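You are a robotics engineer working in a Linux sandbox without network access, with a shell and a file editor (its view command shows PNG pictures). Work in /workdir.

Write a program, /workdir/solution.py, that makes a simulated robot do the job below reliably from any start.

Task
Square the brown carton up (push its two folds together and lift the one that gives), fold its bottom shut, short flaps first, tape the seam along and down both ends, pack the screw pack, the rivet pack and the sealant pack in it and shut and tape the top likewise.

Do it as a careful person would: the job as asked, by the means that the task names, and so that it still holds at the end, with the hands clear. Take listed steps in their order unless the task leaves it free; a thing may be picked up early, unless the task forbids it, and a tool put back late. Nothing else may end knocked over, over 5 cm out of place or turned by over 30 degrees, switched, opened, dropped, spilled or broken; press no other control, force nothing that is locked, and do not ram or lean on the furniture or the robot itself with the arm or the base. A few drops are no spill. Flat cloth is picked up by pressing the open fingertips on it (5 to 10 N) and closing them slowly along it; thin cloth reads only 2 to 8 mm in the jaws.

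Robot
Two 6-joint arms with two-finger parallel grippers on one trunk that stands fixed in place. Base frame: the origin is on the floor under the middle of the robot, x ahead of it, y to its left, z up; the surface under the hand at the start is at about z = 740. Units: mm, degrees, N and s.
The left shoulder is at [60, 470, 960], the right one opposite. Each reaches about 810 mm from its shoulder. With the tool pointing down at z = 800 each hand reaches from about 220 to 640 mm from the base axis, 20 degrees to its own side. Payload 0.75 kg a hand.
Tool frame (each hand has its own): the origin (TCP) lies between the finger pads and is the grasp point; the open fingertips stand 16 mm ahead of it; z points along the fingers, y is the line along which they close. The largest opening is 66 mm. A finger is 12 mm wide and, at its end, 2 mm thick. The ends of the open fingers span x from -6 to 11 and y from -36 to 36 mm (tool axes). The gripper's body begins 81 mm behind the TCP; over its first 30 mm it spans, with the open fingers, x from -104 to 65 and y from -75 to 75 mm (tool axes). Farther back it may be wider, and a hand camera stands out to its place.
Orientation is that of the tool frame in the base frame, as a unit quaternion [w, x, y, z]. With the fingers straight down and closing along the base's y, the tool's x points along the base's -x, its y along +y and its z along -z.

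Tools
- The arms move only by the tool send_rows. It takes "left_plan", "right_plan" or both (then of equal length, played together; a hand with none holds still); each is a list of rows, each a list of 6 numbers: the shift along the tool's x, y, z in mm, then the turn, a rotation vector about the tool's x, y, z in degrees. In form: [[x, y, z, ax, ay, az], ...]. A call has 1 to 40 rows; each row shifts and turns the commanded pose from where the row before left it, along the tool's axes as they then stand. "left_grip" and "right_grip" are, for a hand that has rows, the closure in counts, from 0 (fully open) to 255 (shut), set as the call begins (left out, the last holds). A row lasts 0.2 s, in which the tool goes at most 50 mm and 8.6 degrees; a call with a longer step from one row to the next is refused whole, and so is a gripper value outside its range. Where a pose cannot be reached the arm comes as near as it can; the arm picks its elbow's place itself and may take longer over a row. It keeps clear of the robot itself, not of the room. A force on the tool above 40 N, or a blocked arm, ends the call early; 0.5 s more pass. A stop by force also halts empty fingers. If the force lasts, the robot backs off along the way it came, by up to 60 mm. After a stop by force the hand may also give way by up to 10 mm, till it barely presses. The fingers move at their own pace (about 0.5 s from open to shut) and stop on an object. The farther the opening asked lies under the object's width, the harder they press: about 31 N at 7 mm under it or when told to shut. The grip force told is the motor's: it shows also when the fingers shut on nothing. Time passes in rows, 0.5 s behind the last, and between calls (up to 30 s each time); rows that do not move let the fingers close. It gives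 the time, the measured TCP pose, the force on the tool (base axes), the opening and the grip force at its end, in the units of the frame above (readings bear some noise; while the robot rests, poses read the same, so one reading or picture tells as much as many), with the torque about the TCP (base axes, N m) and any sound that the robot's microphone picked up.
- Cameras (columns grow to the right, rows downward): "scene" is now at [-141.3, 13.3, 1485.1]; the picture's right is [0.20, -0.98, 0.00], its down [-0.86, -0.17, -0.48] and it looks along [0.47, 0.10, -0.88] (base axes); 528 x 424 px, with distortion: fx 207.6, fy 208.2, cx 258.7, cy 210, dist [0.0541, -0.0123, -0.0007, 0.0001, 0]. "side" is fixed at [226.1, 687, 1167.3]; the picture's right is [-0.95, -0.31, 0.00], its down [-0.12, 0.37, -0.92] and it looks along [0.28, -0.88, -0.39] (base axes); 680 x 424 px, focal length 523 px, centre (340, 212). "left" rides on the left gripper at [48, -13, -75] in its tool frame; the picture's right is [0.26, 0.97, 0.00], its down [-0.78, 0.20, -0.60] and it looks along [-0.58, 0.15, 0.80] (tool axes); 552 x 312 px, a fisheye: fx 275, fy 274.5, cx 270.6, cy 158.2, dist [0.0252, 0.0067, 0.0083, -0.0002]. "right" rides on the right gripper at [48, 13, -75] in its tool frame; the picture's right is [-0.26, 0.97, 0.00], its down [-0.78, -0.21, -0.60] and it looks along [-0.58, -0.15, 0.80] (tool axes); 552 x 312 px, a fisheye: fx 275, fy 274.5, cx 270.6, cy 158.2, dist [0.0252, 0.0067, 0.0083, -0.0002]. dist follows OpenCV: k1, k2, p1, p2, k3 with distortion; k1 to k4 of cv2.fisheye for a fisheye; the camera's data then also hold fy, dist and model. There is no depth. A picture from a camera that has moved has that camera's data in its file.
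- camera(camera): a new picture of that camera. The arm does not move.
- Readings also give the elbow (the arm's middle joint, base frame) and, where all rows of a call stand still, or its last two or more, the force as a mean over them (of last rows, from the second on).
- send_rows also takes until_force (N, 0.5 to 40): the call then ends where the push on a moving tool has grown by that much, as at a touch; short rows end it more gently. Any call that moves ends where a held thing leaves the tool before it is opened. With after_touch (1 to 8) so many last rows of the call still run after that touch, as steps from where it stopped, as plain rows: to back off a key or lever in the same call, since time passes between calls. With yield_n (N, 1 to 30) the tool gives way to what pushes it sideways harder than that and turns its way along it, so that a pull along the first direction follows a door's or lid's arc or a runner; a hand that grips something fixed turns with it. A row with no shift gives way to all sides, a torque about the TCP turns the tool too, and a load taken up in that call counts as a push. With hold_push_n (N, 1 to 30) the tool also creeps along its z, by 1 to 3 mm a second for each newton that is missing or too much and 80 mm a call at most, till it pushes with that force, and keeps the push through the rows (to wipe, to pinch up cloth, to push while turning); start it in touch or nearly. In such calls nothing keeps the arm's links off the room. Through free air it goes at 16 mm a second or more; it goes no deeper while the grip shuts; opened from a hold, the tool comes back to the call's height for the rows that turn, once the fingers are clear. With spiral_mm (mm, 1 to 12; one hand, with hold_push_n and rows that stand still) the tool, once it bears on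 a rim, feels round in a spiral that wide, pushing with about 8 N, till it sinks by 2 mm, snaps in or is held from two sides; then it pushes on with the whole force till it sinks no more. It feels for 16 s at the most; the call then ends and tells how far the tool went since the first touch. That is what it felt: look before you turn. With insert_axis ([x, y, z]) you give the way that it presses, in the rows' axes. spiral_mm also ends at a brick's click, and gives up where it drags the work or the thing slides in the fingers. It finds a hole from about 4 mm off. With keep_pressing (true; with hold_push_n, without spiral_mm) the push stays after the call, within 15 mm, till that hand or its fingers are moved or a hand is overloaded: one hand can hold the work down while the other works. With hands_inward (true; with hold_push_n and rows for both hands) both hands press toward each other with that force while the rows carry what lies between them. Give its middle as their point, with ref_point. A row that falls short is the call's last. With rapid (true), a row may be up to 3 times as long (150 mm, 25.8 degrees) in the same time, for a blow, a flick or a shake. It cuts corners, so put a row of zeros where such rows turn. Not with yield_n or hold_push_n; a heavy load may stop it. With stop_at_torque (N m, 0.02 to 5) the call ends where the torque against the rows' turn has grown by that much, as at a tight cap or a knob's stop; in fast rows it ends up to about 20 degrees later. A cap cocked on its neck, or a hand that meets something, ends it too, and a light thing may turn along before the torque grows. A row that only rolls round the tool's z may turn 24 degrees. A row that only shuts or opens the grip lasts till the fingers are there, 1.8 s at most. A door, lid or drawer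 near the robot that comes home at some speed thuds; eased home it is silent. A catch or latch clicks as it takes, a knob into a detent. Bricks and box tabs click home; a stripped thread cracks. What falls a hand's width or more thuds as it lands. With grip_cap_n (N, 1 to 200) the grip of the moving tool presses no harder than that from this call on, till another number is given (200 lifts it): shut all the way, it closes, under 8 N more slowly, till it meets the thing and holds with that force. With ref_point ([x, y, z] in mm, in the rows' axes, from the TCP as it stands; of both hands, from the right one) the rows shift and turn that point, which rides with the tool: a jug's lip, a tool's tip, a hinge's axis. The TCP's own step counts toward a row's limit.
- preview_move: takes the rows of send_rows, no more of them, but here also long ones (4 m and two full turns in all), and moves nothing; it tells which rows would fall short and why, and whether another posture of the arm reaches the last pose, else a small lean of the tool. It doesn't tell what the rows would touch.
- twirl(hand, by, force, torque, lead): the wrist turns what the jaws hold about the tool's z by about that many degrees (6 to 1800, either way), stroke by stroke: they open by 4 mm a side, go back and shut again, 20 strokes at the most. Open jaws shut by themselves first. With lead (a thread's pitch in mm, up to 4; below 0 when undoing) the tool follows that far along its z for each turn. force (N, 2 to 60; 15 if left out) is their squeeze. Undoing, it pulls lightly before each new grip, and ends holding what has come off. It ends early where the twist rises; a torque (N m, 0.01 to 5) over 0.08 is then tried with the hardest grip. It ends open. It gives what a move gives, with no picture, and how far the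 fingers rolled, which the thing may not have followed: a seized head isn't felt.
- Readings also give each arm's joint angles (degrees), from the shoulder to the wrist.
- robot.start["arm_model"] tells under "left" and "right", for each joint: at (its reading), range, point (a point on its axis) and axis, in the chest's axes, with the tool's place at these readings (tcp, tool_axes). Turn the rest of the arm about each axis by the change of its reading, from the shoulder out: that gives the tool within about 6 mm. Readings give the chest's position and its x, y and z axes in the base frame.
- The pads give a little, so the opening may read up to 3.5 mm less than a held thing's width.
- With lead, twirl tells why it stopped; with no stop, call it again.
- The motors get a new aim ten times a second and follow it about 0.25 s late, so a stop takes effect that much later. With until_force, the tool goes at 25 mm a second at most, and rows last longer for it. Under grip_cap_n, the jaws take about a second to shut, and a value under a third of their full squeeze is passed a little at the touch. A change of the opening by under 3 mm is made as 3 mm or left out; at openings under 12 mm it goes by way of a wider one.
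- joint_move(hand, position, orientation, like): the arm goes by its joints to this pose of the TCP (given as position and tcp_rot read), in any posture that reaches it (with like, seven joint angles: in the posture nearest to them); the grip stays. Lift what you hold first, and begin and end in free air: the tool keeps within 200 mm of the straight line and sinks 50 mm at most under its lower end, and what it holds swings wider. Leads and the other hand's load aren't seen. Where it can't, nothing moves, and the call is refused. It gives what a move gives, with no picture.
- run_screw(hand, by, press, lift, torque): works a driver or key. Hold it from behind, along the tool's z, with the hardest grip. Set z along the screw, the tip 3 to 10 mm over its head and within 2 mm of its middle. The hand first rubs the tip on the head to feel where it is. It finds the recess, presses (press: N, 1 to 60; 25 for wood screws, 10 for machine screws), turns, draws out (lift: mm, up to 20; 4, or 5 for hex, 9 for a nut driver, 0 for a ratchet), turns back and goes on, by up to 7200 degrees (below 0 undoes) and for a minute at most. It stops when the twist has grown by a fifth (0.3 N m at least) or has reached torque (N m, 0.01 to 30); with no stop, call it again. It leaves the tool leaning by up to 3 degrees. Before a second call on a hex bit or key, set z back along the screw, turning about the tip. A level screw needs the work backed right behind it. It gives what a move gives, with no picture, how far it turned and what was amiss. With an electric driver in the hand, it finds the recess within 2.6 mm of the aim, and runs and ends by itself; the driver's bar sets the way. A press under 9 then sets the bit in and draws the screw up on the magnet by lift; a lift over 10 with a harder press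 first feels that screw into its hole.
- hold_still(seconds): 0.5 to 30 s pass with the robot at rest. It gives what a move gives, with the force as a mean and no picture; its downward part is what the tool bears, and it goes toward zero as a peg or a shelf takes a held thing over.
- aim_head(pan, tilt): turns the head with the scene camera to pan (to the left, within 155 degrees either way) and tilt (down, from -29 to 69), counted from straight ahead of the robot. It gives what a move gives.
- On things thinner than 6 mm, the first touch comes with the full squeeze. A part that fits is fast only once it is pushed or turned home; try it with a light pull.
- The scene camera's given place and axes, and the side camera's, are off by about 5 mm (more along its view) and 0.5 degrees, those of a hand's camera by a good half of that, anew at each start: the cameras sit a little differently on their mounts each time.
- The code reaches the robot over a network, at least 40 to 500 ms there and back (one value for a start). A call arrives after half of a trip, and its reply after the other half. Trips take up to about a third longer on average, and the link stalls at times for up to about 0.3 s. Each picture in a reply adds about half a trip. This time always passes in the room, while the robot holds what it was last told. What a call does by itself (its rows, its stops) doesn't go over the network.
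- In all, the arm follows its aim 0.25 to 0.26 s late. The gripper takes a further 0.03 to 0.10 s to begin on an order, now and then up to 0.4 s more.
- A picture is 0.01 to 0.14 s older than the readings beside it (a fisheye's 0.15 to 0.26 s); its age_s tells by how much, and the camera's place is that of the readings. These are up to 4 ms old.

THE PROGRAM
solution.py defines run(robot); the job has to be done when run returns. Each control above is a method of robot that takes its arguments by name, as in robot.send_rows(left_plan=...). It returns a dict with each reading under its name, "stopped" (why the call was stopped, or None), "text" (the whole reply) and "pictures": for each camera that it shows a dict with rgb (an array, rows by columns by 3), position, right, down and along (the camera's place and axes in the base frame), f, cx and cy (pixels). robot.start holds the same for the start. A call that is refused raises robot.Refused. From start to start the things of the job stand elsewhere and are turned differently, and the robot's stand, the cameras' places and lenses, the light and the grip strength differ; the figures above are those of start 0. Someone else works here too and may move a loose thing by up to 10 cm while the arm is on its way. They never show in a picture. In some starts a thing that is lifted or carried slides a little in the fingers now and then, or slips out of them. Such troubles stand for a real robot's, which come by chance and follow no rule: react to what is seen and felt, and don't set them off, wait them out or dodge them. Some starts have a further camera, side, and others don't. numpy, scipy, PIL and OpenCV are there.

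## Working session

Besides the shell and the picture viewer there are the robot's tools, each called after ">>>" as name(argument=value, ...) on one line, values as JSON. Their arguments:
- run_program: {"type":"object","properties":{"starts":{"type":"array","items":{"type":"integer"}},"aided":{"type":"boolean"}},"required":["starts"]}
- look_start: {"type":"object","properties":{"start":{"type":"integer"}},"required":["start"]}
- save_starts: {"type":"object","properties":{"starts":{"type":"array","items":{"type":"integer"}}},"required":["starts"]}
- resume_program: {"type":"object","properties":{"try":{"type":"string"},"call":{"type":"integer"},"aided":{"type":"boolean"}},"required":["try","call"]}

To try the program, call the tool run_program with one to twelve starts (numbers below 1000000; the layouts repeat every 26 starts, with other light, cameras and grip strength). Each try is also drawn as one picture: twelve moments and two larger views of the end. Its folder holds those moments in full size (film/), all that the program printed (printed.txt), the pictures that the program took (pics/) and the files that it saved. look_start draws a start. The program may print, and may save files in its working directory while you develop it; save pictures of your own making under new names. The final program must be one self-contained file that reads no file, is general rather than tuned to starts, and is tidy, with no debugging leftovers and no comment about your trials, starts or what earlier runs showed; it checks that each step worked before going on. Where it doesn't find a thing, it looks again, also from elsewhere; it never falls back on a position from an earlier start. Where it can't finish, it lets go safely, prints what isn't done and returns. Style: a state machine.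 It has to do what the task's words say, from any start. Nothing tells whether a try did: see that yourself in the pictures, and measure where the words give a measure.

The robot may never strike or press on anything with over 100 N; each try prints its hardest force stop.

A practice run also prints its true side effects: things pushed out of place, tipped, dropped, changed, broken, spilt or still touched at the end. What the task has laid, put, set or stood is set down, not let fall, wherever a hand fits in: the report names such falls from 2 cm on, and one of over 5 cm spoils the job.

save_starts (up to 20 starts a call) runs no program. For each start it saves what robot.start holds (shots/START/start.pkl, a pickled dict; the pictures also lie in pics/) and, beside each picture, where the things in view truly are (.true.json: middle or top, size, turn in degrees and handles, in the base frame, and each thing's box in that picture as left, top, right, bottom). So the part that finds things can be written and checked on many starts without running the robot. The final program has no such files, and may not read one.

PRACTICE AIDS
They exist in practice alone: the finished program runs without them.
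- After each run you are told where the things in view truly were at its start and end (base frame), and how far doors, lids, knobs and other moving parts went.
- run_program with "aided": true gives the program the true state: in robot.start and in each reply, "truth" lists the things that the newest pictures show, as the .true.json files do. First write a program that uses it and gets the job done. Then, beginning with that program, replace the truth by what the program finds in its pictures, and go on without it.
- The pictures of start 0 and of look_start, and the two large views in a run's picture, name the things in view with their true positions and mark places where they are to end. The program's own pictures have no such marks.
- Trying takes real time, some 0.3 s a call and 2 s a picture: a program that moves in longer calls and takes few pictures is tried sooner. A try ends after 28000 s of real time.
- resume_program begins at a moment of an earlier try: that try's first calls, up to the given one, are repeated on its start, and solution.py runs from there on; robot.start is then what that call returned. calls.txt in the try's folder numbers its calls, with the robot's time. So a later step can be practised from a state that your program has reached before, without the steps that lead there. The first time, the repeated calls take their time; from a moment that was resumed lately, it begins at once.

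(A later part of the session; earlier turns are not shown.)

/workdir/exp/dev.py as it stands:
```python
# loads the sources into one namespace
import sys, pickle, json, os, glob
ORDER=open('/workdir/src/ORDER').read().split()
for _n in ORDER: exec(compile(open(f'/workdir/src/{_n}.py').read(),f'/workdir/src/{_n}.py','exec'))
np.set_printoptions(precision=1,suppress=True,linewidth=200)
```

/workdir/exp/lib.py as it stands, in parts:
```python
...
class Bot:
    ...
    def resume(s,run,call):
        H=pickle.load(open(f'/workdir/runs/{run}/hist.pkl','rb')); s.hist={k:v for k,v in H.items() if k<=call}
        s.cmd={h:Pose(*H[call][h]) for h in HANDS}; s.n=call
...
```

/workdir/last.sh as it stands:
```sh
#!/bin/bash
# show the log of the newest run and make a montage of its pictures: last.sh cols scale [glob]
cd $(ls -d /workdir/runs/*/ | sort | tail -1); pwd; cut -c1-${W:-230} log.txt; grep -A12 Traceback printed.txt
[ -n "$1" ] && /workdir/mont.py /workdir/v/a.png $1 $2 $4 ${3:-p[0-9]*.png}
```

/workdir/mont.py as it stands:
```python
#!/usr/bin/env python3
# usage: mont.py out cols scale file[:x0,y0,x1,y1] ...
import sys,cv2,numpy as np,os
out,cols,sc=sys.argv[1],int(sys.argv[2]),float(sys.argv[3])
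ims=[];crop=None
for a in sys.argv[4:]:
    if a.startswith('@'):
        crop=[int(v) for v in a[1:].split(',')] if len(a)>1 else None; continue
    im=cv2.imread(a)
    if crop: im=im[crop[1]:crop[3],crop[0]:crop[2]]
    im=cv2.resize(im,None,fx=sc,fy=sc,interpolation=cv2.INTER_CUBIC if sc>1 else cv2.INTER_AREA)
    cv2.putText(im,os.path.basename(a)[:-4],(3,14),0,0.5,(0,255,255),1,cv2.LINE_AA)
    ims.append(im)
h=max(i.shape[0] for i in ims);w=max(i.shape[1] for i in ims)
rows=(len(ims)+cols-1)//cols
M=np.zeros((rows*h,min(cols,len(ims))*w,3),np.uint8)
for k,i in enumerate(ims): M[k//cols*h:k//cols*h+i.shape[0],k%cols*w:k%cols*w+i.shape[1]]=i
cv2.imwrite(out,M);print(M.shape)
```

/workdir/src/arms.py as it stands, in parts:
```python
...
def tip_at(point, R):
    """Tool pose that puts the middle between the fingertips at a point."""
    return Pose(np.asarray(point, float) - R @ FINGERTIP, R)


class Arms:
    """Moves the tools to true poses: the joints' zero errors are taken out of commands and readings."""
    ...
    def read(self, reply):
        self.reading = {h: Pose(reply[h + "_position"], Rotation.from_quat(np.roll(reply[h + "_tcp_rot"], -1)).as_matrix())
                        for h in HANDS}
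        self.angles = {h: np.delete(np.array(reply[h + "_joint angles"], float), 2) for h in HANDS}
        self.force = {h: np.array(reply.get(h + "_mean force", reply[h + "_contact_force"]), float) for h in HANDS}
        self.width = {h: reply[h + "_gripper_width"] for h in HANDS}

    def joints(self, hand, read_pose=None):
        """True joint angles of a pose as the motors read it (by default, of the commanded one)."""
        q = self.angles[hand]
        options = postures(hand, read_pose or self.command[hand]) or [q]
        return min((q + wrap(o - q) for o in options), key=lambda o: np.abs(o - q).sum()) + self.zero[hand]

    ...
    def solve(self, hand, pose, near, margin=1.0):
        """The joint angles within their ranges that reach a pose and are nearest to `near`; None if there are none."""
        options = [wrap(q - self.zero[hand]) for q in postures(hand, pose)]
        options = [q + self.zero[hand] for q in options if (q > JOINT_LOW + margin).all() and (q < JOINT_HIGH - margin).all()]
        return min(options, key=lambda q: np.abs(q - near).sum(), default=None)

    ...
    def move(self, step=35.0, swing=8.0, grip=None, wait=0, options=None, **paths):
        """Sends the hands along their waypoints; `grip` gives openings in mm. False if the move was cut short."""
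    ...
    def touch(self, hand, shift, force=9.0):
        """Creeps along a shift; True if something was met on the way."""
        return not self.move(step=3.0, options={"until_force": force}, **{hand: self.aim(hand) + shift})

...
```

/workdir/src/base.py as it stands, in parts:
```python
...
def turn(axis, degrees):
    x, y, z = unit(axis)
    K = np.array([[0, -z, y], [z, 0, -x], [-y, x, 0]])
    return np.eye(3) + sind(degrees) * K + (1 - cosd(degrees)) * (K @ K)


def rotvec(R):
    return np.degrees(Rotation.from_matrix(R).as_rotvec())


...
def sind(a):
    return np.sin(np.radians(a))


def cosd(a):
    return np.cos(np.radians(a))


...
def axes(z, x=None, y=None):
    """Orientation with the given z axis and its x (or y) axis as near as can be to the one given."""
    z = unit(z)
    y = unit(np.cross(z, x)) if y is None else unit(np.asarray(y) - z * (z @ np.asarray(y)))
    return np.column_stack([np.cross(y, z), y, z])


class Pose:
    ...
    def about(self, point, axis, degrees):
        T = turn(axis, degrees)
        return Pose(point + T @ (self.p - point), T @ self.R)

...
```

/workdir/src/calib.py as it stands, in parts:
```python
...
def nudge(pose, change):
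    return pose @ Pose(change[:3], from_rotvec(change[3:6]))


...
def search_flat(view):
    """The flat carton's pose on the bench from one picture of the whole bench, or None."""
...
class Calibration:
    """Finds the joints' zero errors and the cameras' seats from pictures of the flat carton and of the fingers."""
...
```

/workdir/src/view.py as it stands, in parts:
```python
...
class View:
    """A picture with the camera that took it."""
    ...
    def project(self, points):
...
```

```bash
cd /workdir; cat > src/job.py <<'E'
# ---------------------------------------------------------------- the job

def in_clear_view(pixels):
    """Which pixels of a hand camera's picture lie beside the fingers."""
    u, v = pixels[..., 0], pixels[..., 1]
    return (np.abs(u - 275) < 265) & (v > 8) & (v < 304) & ((v < 80) | (np.abs(u - 272) < 60 + 0.2 * v))


class Job:
    def __init__(self, robot):
        self.robot = robot
        self.arms = Arms(robot)
        self.mount, self.scene_error = dict(MOUNT), np.zeros(6)
        self.flat = None

    def look(self, camera):
        view = View(self.robot.camera(camera=camera)["pictures"][camera])
        view.pose = nudge(view.pose, self.scene_error) if camera == "scene" else self.arms.at(camera) @ self.mount[camera]
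        return view

    def park(self, *hands):
        self.arms.move(step=45, **{h: PARK for h in hands})

    def survey(self):
        self.robot.aim_head(pan=-20, tilt=50)
        self.park(*HANDS)
        self.flat = search_flat(self.look("scene"))
        return self.calibrate

    def viewpoints(self, hand):
        """Joint angles from which a hand's camera sees the flat carton, each as unlike the ones before as can be."""
        view, middle = View(self.robot.start["pictures"][hand]), self.flat @ FLAT_MIDDLE
        found, random = [], np.random.default_rng(0)
        for *eye, roll, nod in random.uniform((220, -560, 1020, 0, 4), (520, 160, 1180, 360, 18), (1500, 5)):
            tool = Pose(eye, axes(middle - eye, x=turn(Z, roll) @ X)) @ MOUNT[hand].inv()
            tool = tool.about(vec(*eye), tool.R[:, 1], -nod)
            q = self.arms.solve(hand, tool, PARK, margin=12)
            if q is None or q[4] < 25 or abs(q[3]) > 70 or abs(q[5]) > 120 or tool.p[0] > 520:
                continue
            view.pose = tool @ MOUNT[hand]
            seen = in_clear_view(view.project(self.flat @ FLAT_TOP.points)).mean()
            found.append((np.linalg.norm(middle - eye) / 600 - seen, q))
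        found, chosen = [q for _, q in sorted(found, key=lambda f: f[0])[:60]], []
        while found and len(chosen) < 9:
            chosen.append(max(found, key=lambda q: min((np.abs((q - c) * (2, 1, 1, 1, 1, 0.5)).sum() for c in chosen), default=0)))
        return sorted(chosen[:6], key=lambda q: q[5]) + chosen[6:]

    def calibrate(self):
        fit = Calibration(self.look("scene"), self.flat)
        for hand in HANDS:
            for q in self.viewpoints(hand):
                self.arms.move(step=45, **{hand: q})
                fit.add(hand, self.arms.joints(hand, self.arms.reading[hand]), self.look(hand))
                if sum(shot[0] == hand for shot in fit.shots) == 6:
                    break
            self.park(hand)
        log(np.array(fit.solve()), fit.zero, fit.flat.p)
        self.arms.zero, self.mount, self.scene_error, self.flat = fit.zero, fit.mount, fit.scene_error, fit.flat
E
echo "base arms view calib job" > src/ORDER
cat >> exp/dev.py <<'E'
def log(*a):
    with open('log.txt','a') as f: print(*a,file=f)
def short(n): return ''.join('K' if w=='back' else w[0] for w in n.split())
class Proxy:
    """counts and logs the calls, keeps pictures with the calibrated state"""
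    def __init__(s,robot): s.r=robot; s.start=robot.start; s.Refused=robot.Refused; s.n=0; s.job=None; s.seen={}; s.quiet=False
    def __getattr__(s,name):
        def call(**kw):
            r=getattr(s.r,name)(**kw); s.n+=1; j=s.job
            if name=='camera':
                c=kw['camera']; p=r['pictures'][c]; T=r.get('truth') or []
                T={t['name'].replace('brown carton ',''):t for t in (T['things'] if isinstance(T,dict) else T)}; s.seen.update(T)
                cv2.imwrite(f'p{s.n:03d}_{c}.png',np.asarray(p['rgb'])[:,:,::-1])
                pickle.dump(dict(pic=p,truth=T,cam=c,at={h:j.arms.at(h) for h in HANDS},q={h:j.arms.joints(h,j.arms.reading[h]) for h in HANDS},w=j.arms.width,state=state(j)[0]),open(f'p{s.n:03d}_{c}.pkl','wb'))
            elif name=='send_rows':
                s.seen={}; a=j.arms; o=f"#{s.n} t{r['clock']:.0f}"; a.read(r)
                for h in HANDS:
                    if h+'_plan' not in kw: continue
                    c=a.command[h]
                    for row in kw[h+'_plan']: c=nudge(c,row)
                    o+=f" {h[0].upper()}{a.at(h).p.round()} e{(a.reading[h].p-c.p).round()} a{np.linalg.norm(rotvec(c.R.T@a.reading[h].R)):.0f} F{a.force[h].round()} w{a.width[h]}"
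                ex=[l.replace('the force on the tool ','').split('; the comm')[0].replace('approached as far as the arm can','').replace(' (1 is at the shoulder)','') for l in r['text'].split('\n') if not l.startswith(('clock','left_','right_','chest','head','left joints','right joints','stops so far'))]
                if ex or not s.quiet: log(' '.join(o.replace('. ',' ').replace('.]',']').replace('-0 ','0 ').split()).replace('[ ','['),*ex)
            return r
        return call
def state(j): return {k:v for k,v in j.__dict__.items() if k not in('robot','arms')},{k:v for k,v in j.arms.__dict__.items() if k in('zero','command')}
def begin(robot,resume=None):
    P=Proxy(robot); j=Job(P); P.job=j
    if resume:
        P.n,(a,b)=pickle.load(open(glob.glob(f'/workdir/runs/{resume[0]}*/ck_{resume[1]}.pkl')[0],'rb')); j.__dict__.update(a); j.arms.__dict__.update(b)
    return j
def mark(j,name=''):
    j.arms.read(j.robot.hold_still(seconds=0.5)); pickle.dump((j.robot.n,state(j)),open(f'ck_{j.robot.n}.pkl','wb')); log('== checkpoint',j.robot.n,name)
def peek(j,*cams):
    for c in cams: j.robot.camera(camera=c)
    tell(j)
def tell(j):
    o=f'   truth@{j.robot.n}:'
    for n,t in sorted(j.robot.seen.items()):
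        if 'now' in t: o+=f" {short(n)}={t['now']:.0f}"
        elif n in('brown carton','red tape gun'): o+=f" [{n.split()[-1]} {' '.join(str(int(x)) for x in t['centre'])} y{t['yaw']:.0f} t{t['tilt']:.0f}]"
    log(o)
def load(f):
    d=pickle.load(open(f,'rb')); v=View(d['pic']); c=d['cam']; s=d['state']
    if c=='scene': v.pose=nudge(v.pose,s['scene_error'])
    elif c!='side': v.pose=d['at'][c]@s['mount'][c]
    return v,d
E
cat > solution.py <<'E'
import sys; sys.path.insert(0,'/workdir/exp')
from dev import *
def run(robot):
    j=begin(robot); a=j.arms; j.robot.quiet=True
    j.survey(); j.calibrate(); mark(j); j.robot.quiet=False
    C=j.flat
    def tip(x,z,tilt,y=0):
        d=vec(sind(tilt),0,-cosd(tilt))
        return C@tip_at((x,y,z),axes(d,x=-Z-np.sign(tilt)*X))
    J=lambda h,p:a.solve(h,p,PARK)
    a.move(left=J('left',tip(-150,120,20)),right=J('right',tip(310,120,-10)),grip=dict(left=45,right=45))
    a.move(left=tip(-140,20,20),right=tip(310,20,-10))
    a.touch('left',-35*Z); a.touch('right',-35*Z)
    log([C.inv()@a.at(h)@FINGERTIP for h in HANDS])
    a.move(left=tip(-124,2,20),right=tip(300,1,-10),step=5)
    a.move(right=tip(284,2,-15),step=5)
    peek(j,'left','right')
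    def arc(t,r=164): return tip(120+r*cosd(t),2+r*sind(t),-min(15+t*1.5,65))
    a.move(right=[arc(t) for t in range(3,16,3)],step=10)
    peek(j,'side')
    a.move(right=[arc(t,158) for t in range(20,46,5)],left=tip(-124,6,45),step=10)
    peek(j,'side')
    a.move(right=[arc(t,158) for t in range(50,91,5)],step=10)
    peek(j,'side','scene'); mark(j)
    a.move(right=[arc(t,158) for t in range(85,39,-5)],step=15)
    peek(j,'scene')
    j.robot.hold_still(seconds=5)
    peek(j,'side')
E
```

```text
(no output)
```

>>> run_program(starts=[75], aided=true)

```text
start 75: the program ran to its end; ended at 100 s after 53 calls; force stops 0; side effects: parcel right is still touched; parcel left is still touched; picture: runs/010_start75/film.png
truly, at the start (base frame, mm): brown carton middle [426.0, -145.0, 742.0], turned -90.0 degrees; screw pack middle [327.0, 110.0, 760.0], turned -103.0 degrees; brown carton inside top [382.0, -145.0, 828.0], turned -90.0 degrees; rivet pack middle [467.0, 156.0, 758.0], turned -95.0 degrees; sealant pack middle [556.0, 111.0, 757.0], turned -10.0 degrees; brown carton left wall middle [426.0, -110.0, 749.0], turned to 2.0 degrees (shut 90.0, open 0.0); brown carton left bottom flap middle [336.0, -110.0, 749.0], turned to 0.0 degrees (shut 90.0, open 0.0); brown carton front bottom flap middle [333.0, -145.0, 742.0], turned to 0.0 degrees (shut 90.0, open 0.0); brown carton back wall middle [427.0, -315.0, 752.0], turned to 178.0 degrees (shut 90.0, open 0.0); brown carton back bottom flap middle [334.0, -315.0, 752.0], turned to 0.0 degrees (shut 90.0, open 0.0); brown carton left top flap middle [516.0, -109.0, 749.0], turned to 0.0 degrees (shut 90.0, open 0.0); brown carton front top flap middle [520.0, -144.0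, 742.0], turned to 0.0 degrees (shut 90.0, open 0.0); brown carton right bottom flap middle [338.0, -350.0, 745.0], turned to -0.0 degrees (shut 90.0, open 0.0); brown carton right wall middle [428.0, -350.0, 745.0], turned to 2.0 degrees (shut 90.0, open 0.0); brown carton back top flap middle [521.0, -314.0, 752.0], turned to 0.0 degrees (shut 90.0, open 0.0); brown carton right top flap middle [517.0, -349.0, 745.0], turned to -0.0 degrees (shut 90.0, open 0.0)
truly, at the end (base frame, mm): brown carton middle [468.0, -86.0, 791.0], turned -94.0 degrees; screw pack middle [327.0, 110.0, 760.0], turned -103.0 degrees; brown carton inside top [426.0, -47.0, 870.0], turned -94.0 degrees; rivet pack middle [471.0, 163.0, 758.0], turned -95.0 degrees; sealant pack middle [556.0, 111.0, 757.0], turned -10.0 degrees; brown carton right wall middle [455.0, -271.0, 879.0], turned to 2.0 degrees (shut 90.0, open 0.0); brown carton left wall middle [470.0, -51.0, 783.0], turned to 2.0 degrees (shut 90.0, open 0.0); brown carton left top flap middle [560.0, -57.0, 783.0], turned to 0.0 degrees (shut 90.0, open 0.0); brown carton right top flap middle [545.0, -277.0, 878.0], turned to -0.0 degrees (shut 90.0, open 0.0); brown carton back wall middle [458.0, -236.0, 870.0], turned to 178.0 degrees (shut 90.0, open 0.0); brown carton right bottom flap middle [365.0, -265.0, 878.0], turned to -0.0 degrees (shut 90.0, open 0.0); brown carton left bottom flap middle [380.0, -45.0, 783.0], turned to 0.0 degrees (shut 90.0, open 0.0); brown carton front top flap middle [561.0, -92.0, 791.0], turned to 0.0 degrees (shut 90.0, open 0.0); brown carton back top flap middle [551.0, -243.0, 870.0], turned to 0.0 degrees (shut 90.0, open 0.0); brown carton back bottom flap middle [364.0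, -230.0, 870.0], turned to 0.0 degrees (shut 90.0, open 0.0); brown carton front bottom flap middle [374.0, -80.0, 791.0], turned to 0.0 degrees (shut 90.0, open 0.0)
truly, parts that move: brown carton left wall turns from 90 (shut) to 0 (open) degrees: 2 at the start, 2 to 2 on the way, 2 at the end; brown carton left bottom flap turns from 90 (shut) to 0 (open) degrees: 0 at the start, 0 to 0 on the way, 0 at the end; brown carton front bottom flap turns from 90 (shut) to 0 (open) degrees: 0 at the start, 0 to 0 on the way, 0 at the end; brown carton back wall turns from 90 (shut) to 0 (open) degrees: 178 at the start, 178 to 178 on the way, 178 at the end; brown carton back bottom flap turns from 90 (shut) to 0 (open) degrees: 0 at the start, 0 to 0 on the way, 0 at the end; brown carton left top flap turns from 90 (shut) to 0 (open) degrees: 0 at the start, 0 to 0 on the way, 0 at the end; brown carton front top flap turns from 90 (shut) to 0 (open) degrees: 0 at the start, 0 to 0 on the way, 0 at the end; brown carton right bottom flap turns from 90 (shut) to 0 (open) degrees: -0 at the start, -0 to -0 on the way, -0 at the end
```

```bash
cd /workdir; ./last.sh 3 0.75 "p0[4-9]*.png"
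```

```text
/workdir/runs/010_start75
[0.2 0.3 0.4 0.5 0.6 0.3 0.3 0.2 0.3 0.3 0.2 0.2] {'left': array([ 1.3,  0.7, -1. , -3.5,  1.6,  1.6]), 'right': array([ 0.3, -0. ,  0.1, -0.8,  0.8, -0.4])} [ 423.1 -145.2  740. ]
== checkpoint 33 
#34 t71 L[421 10 878] e[-1 3 2] a1 F[-7 6 -0] w44.8 R[426 -451 881] e[1 4 4] a1 F[0 2 2] w44.8
#35 t72 L[426 -1 784] e[3 1 8] a1 F[0 1 2] w44.8 R[425 -450 782] e[1 5 6] a1 F[1 0 2] w44.8
#36 t75 L[425 -1 757] e[2 1 16] a0 F[1 -1 0] w44.8 stopped in row 10 (left hand): changed by as much as was asked
#37 t78 R[426 -449 758] e[2 6 16] a1 F[-1 0 2] w44.8 stopped in row 12 (right hand): changed by as much as was asked
[array([-141.5,    2. ,    1.4]), array([304.1,   2.1,   1.4])]
#38 t79 L[427 -15 762] e[4 4 3] a1 F[-7 9 3] w44.8 R[426 -450 758] e[2 -5 0] a1 F[0 -5 6] w45.2
#39 t81 R[429 -436 760] e[5 -5 2] a2 F[-2 -6 1] w44.8
   truth@41: Kbf=0 Ktf=0 Kw=178 [carton 428 -139 742 y-90 t0] ftf=0 lbf=0 ltf=0 lw=2 [gun 446 -568 769 y16 t0] rbf=-0 rtf=-0 rw=2
#42 t83 R[424 -436 799] e[0 -5 -0] a1 F[-4 -4 2] w45.2
   truth@43: Ktf=0 Kw=178 [carton 427 -138 755 y-90 t6] fbf=0 ftf=0 lbf=0 ltf=0 lw=2 [gun 446 -568 769 y16 t0] rbf=-0 rtf=-0 rw=2
#44 t87 L[435 -1 759] e[13 11 -1] a1 F[2 6 4] w45.6 R[432 -415 862] e[8 -25 -1] a4 F[3 -17 1] w44.8
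   truth@45: Kbf=0 Ktf=0 Kw=178 [carton 433 -129 776 y-90 t17] fbf=0 ftf=0 lbf=0 ltf=0 lw=2 rbf=-0 rtf=-0 rw=2
#46 t90 R[445 -389 906] e[21 -111 -4] a8 F[0 0 2] w44.8 stopped in row 11 (right hand): the arm was blocked (hand on something outside)
   truth@48: Kbf=0 Ktf=0 Kw=178 [carton 446 -113 789 y-90 t23] fbf=0 ftf=0 lbf=0 ltf=0 lw=2 rbf=-0 rtf=-0 rw=2
== checkpoint 49 
#50 t94 R[448 -358 913] e[24 41 61] a8 F[-2 -1 0] w44.8 stopped in row 9 (right hand): the arm was blocked (hand on something outside)
   truth@51: Kbf=0 Ktf=0 Kw=178 [carton 468 -86 791 y-94 t24] fbf=0 ftf=0 lbf=0 ltf=0 lw=2 rbf=-0 rtf=-0 rw=2
   truth@53: Kbf=0 Ktf=0 Kw=178 [carton 468 -86 791 y-94 t24] fbf=0 ftf=0 lbf=0 ltf=0 lw=2 rbf=-0 rtf=-0 rw=2
(954, 1530, 3)
```

View /workdir/v/a.png

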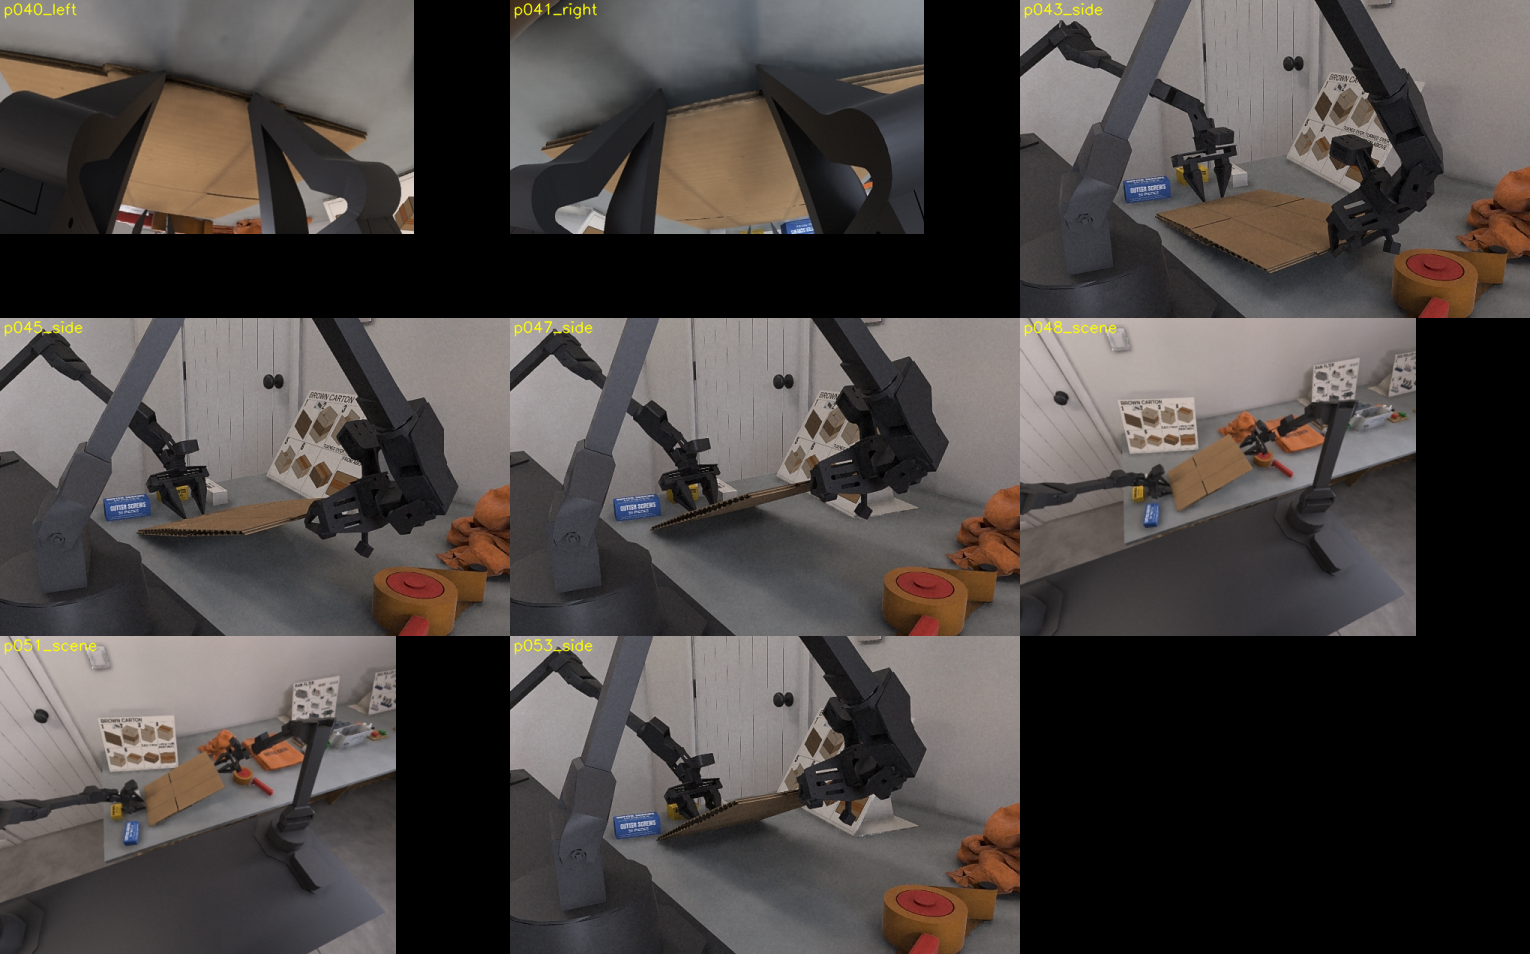

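```bash
cd /workdir
cat > solution.py <<'E'
import sys; sys.path.insert(0,'/workdir/exp')
from dev import *
def run(robot):
    j=begin(robot,('010',33)); a=j.arms
    C=j.flat
    def tip(x,z,tilt,y=0):
        d=vec(sind(tilt),0,-cosd(tilt))
        return C@tip_at((x,y,z),axes(d,x=-Z-np.sign(tilt)*X))
    J=lambda h,p:a.solve(h,p,PARK)
    a.move(left=J('left',tip(-150,120,15)),right=J('right',tip(310,120,-15)),grip=dict(left=45,right=45))
    a.move(left=tip(-135,12,15),right=tip(310,12,-15))
    a.move(left=tip(-135,-5,15),right=tip(310,-5,-15),step=5)
    for d in (10,25,40):
        a.move(left=tip(-125+d*.6,-3,15+d/10),right=tip(295-d,-3,-15-d/8),step=4); peek(j,'side')
    for z in (5,15,30):
        a.move(right=tip(295-d,z,-15-d/8),step=3); peek(j,'side')
    peek(j,'right','left')
E
```

```text
(no output)
```

>>> resume_program(try="010_start75", call=33, aided=true)

```text
start 75: the program ran to its end; ended at 85 s after 17 calls; force stops 0; side effects: parcel is still touched; parcel right is still touched; parcel left is still touched; picture: runs/011_start75/film.png
truly, at the start (base frame, mm): brown carton middle [426.0, -145.0, 742.0], turned -90.0 degrees; screw pack middle [327.0, 110.0, 760.0], turned -103.0 degrees; brown carton inside top [382.0, -145.0, 828.0], turned -90.0 degrees; rivet pack middle [467.0, 156.0, 758.0], turned -95.0 degrees; sealant pack middle [556.0, 111.0, 757.0], turned -10.0 degrees; brown carton left wall middle [426.0, -110.0, 749.0], turned to 2.0 degrees (shut 90.0, open 0.0); brown carton left bottom flap middle [336.0, -110.0, 749.0], turned to 0.0 degrees (shut 90.0, open 0.0); brown carton front bottom flap middle [333.0, -145.0, 742.0], turned to 0.0 degrees (shut 90.0, open 0.0); brown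 carton back wall middle [427.0, -315.0, 752.0], turned to 178.0 degrees (shut 90.0, open 0.0); brown carton back bottom flap middle [334.0, -315.0, 752.0], turned to 0.0 degrees (shut 90.0, open 0.0); brown carton left top flap middle [516.0, -109.0, 749.0], turned to 0.0 degrees (shut 90.0, open 0.0); brown carton front top flap middle [520.0, -144.0, 742.0], turned to 0.0 degrees (shut 90.0, open 0.0); brown carton right bottom flap middle [338.0, -350.0, 745.0], turned to -0.0 degrees (shut 90.0, open 0.0); brown carton right wall middle [428.0, -350.0, 745.0], turned to 2.0 degrees (shut 90.0, open 0.0); brown carton back top flap middle [521.0, -314.0, 752.0], turned to 0.0 degrees (shut 90.0, open 0.0); brown carton right top flap middle [517.0, -349.0, 745.0], turned to -0.0 degrees (shut 90.0, open 0.0)
truly, at the end (base frame, mm): brown carton middle [437.0, -146.0, 742.0], turned -91.0 degrees; screw pack middle [327.0, 110.0, 760.0], turned -103.0 degrees; brown carton inside top [392.0, -146.0, 828.0], turned -91.0 degrees; rivet pack middle [467.0, 156.0, 758.0], turned -95.0 degrees; sealant pack middle [556.0, 111.0, 757.0], turned -10.0 degrees; brown carton left wall middle [437.0, -109.0, 760.0], turned to 10.0 degrees (shut 90.0, open 0.0); brown carton right wall middle [435.0, -350.0, 757.0], turned to 10.0 degrees (shut 90.0, open 0.0); brown carton left top flap middle [527.0, -110.0, 760.0], turned to 0.0 degrees (shut 90.0, open 0.0); red tape gun middle [446.0, -568.0, 769.0], turned 16.0 degrees; brown carton back wall middle [435.0, -313.0, 775.0], turned to 170.0 degrees (shut 90.0, open 0.0); brown carton right bottom flap middle [345.0, -349.0, 757.0], turned to -0.0 degrees (shut 90.0, open 0.0); brown carton right top flap middle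 [525.0, -351.0, 757.0], turned to -0.0 degrees (shut 90.0, open 0.0); brown carton left bottom flap middle [347.0, -108.0, 760.0], turned to 0.0 degrees (shut 90.0, open 0.0); brown carton front top flap middle [531.0, -147.0, 742.0], turned to 0.0 degrees (shut 90.0, open 0.0); brown carton back bottom flap middle [341.0, -312.0, 775.0], turned to 0.0 degrees (shut 90.0, open 0.0); brown carton back top flap middle [529.0, -314.0, 775.0], turned to 0.0 degrees (shut 90.0, open 0.0)
truly, parts that move: brown carton left wall turns from 90 (shut) to 0 (open) degrees: 2 at the start, 2 to 10 on the way, 10 at the end; brown carton left bottom flap turns from 90 (shut) to 0 (open) degrees: 0 at the start, 0 to 0 on the way, 0 at the end; brown carton front bottom flap turns from 90 (shut) to 0 (open) degrees: 0 at the start, 0 to 0 on the way, 0 at the end; brown carton back wall turns from 90 (shut) to 0 (open) degrees: 178 at the start, 170 to 178 on the way, 170 at the end; brown carton back bottom flap turns from 90 (shut) to 0 (open) degrees: 0 at the start, 0 to 0 on the way, 0 at the end; brown carton left top flap turns from 90 (shut) to 0 (open) degrees: 0 at the start, 0 to 0 on the way, 0 at the end; brown carton front top flap turns from 90 (shut) to 0 (open) degrees: 0 at the start, 0 to 0 on the way, 0 at the end; brown carton right bottom flap turns from 90 (shut) to 0 (open) degrees: -0 at the start, -0 to -0 on the way, -0 at the end
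```

```bash
cd /workdir; ./last.sh 3 0.75 "p0[4-9]*.png"
```

```text
/workdir/runs/011_start75
#34 t71 L[422 9 878] e[0 3 2] a1 F[-6 7 0] w44.8 R[425 -453 881] e[1 3 5] a1 F[0 0 2] w44.8
#35 t72 L[424 -5 770] e[1 4 2] a0 F[-6 8 1] w44.8 R[426 -453 773] e[1 3 5] a1 F[1 -1 2] w44.8
#36 t74 L[425 -6 757] e[2 3 6] a0 F[-7 8 5] w45.2 R[425 -453 758] e[1 4 6] a1 F[-5 -1 12] w45.2
#37 t76 L[427 -21 757] e[5 4 4] a0 F[-6 8 3] w44.8 R[426 -452 758] e[2 -21 5] a1 F[-3 -12 12] w46.4
   truth@38: Kbf=0 Ktf=0 Kw=178 [carton 426 -149 742 y-89 t0] fbf=0 ftf=0 lbf=0 ltf=0 lw=2 [gun 446 -568 769 y16 t0] rbf=-0 rw=2
#39 t78 L[433 -21 757] e[10 12 4] a1 F[-10 19 8] w45.2 R[429 -446 758] e[4 -29 5] a2 F[-4 -20 16] w46.4
   truth@40: Kbf=0 Ktf=0 Kw=178 [carton 429 -149 742 y-90 t0] fbf=0 ftf=0 lbf=0 ltf=0 lw=2 [gun 446 -568 769 y16 t0] rbf=-0 rw=2
#41 t80 L[440 -19 757] e[17 22 4] a2 F[-13 27 13] w46.4 R[431 -445 758] e[6 -42 5] a4 F[-8 -26 14] w45.6
   truth@42: Kbf=0 Ktf=0 Kw=178 [carton 435 -147 742 y-90 t0] fbf=0 ftf=0 lbf=0 ltf=0 lw=2 [gun 446 -568 769 y16 t0] rbf=-0 rw=2
#43 t81 R[430 -445 759] e[6 -42 -3] a4 F[-2 -24 -1] w44.8
   truth@44: Kbf=0 Ktf=0 Kw=178 [carton 436 -147 742 y-90 t0] fbf=0 ftf=0 lbf=0 ltf=0 lw=2 [gun 446 -568 769 y16 t0] rbf=-0 rw=2
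#45 t83 R[429 -444 765] e[5 -41 -6] a4 F[2 -22 -3] w44.8
   truth@46: Kbf=0 Ktf=0 Kw=176 [carton 436 -146 742 y-91 t0] ftf=0 lbf=0 ltf=0 lw=4 [gun 446 -568 769 y16 t0] rbf=-0 rtf=-0 rw=4
#47 t85 R[430 -442 782] e[6 -39 -4] a4 F[2 -22 -2] w44.8
   truth@48: Kbf=0 Ktf=0 Kw=170 [carton 437 -146 742 y-91 t0] ftf=0 lbf=0 ltf=0 lw=10 [gun 446 -568 769 y16 t0] rbf=-0 rtf=-0 rw=10
   truth@50: Kbf=0 Ktf=0 Kw=170 [carton 437 -146 742 y-91 t0] ftf=0 lbf=0 ltf=0 lw=10 [gun 446 -568 769 y16 t0] rbf=-0 rtf=-0 rw=10
(954, 1530, 3)
```

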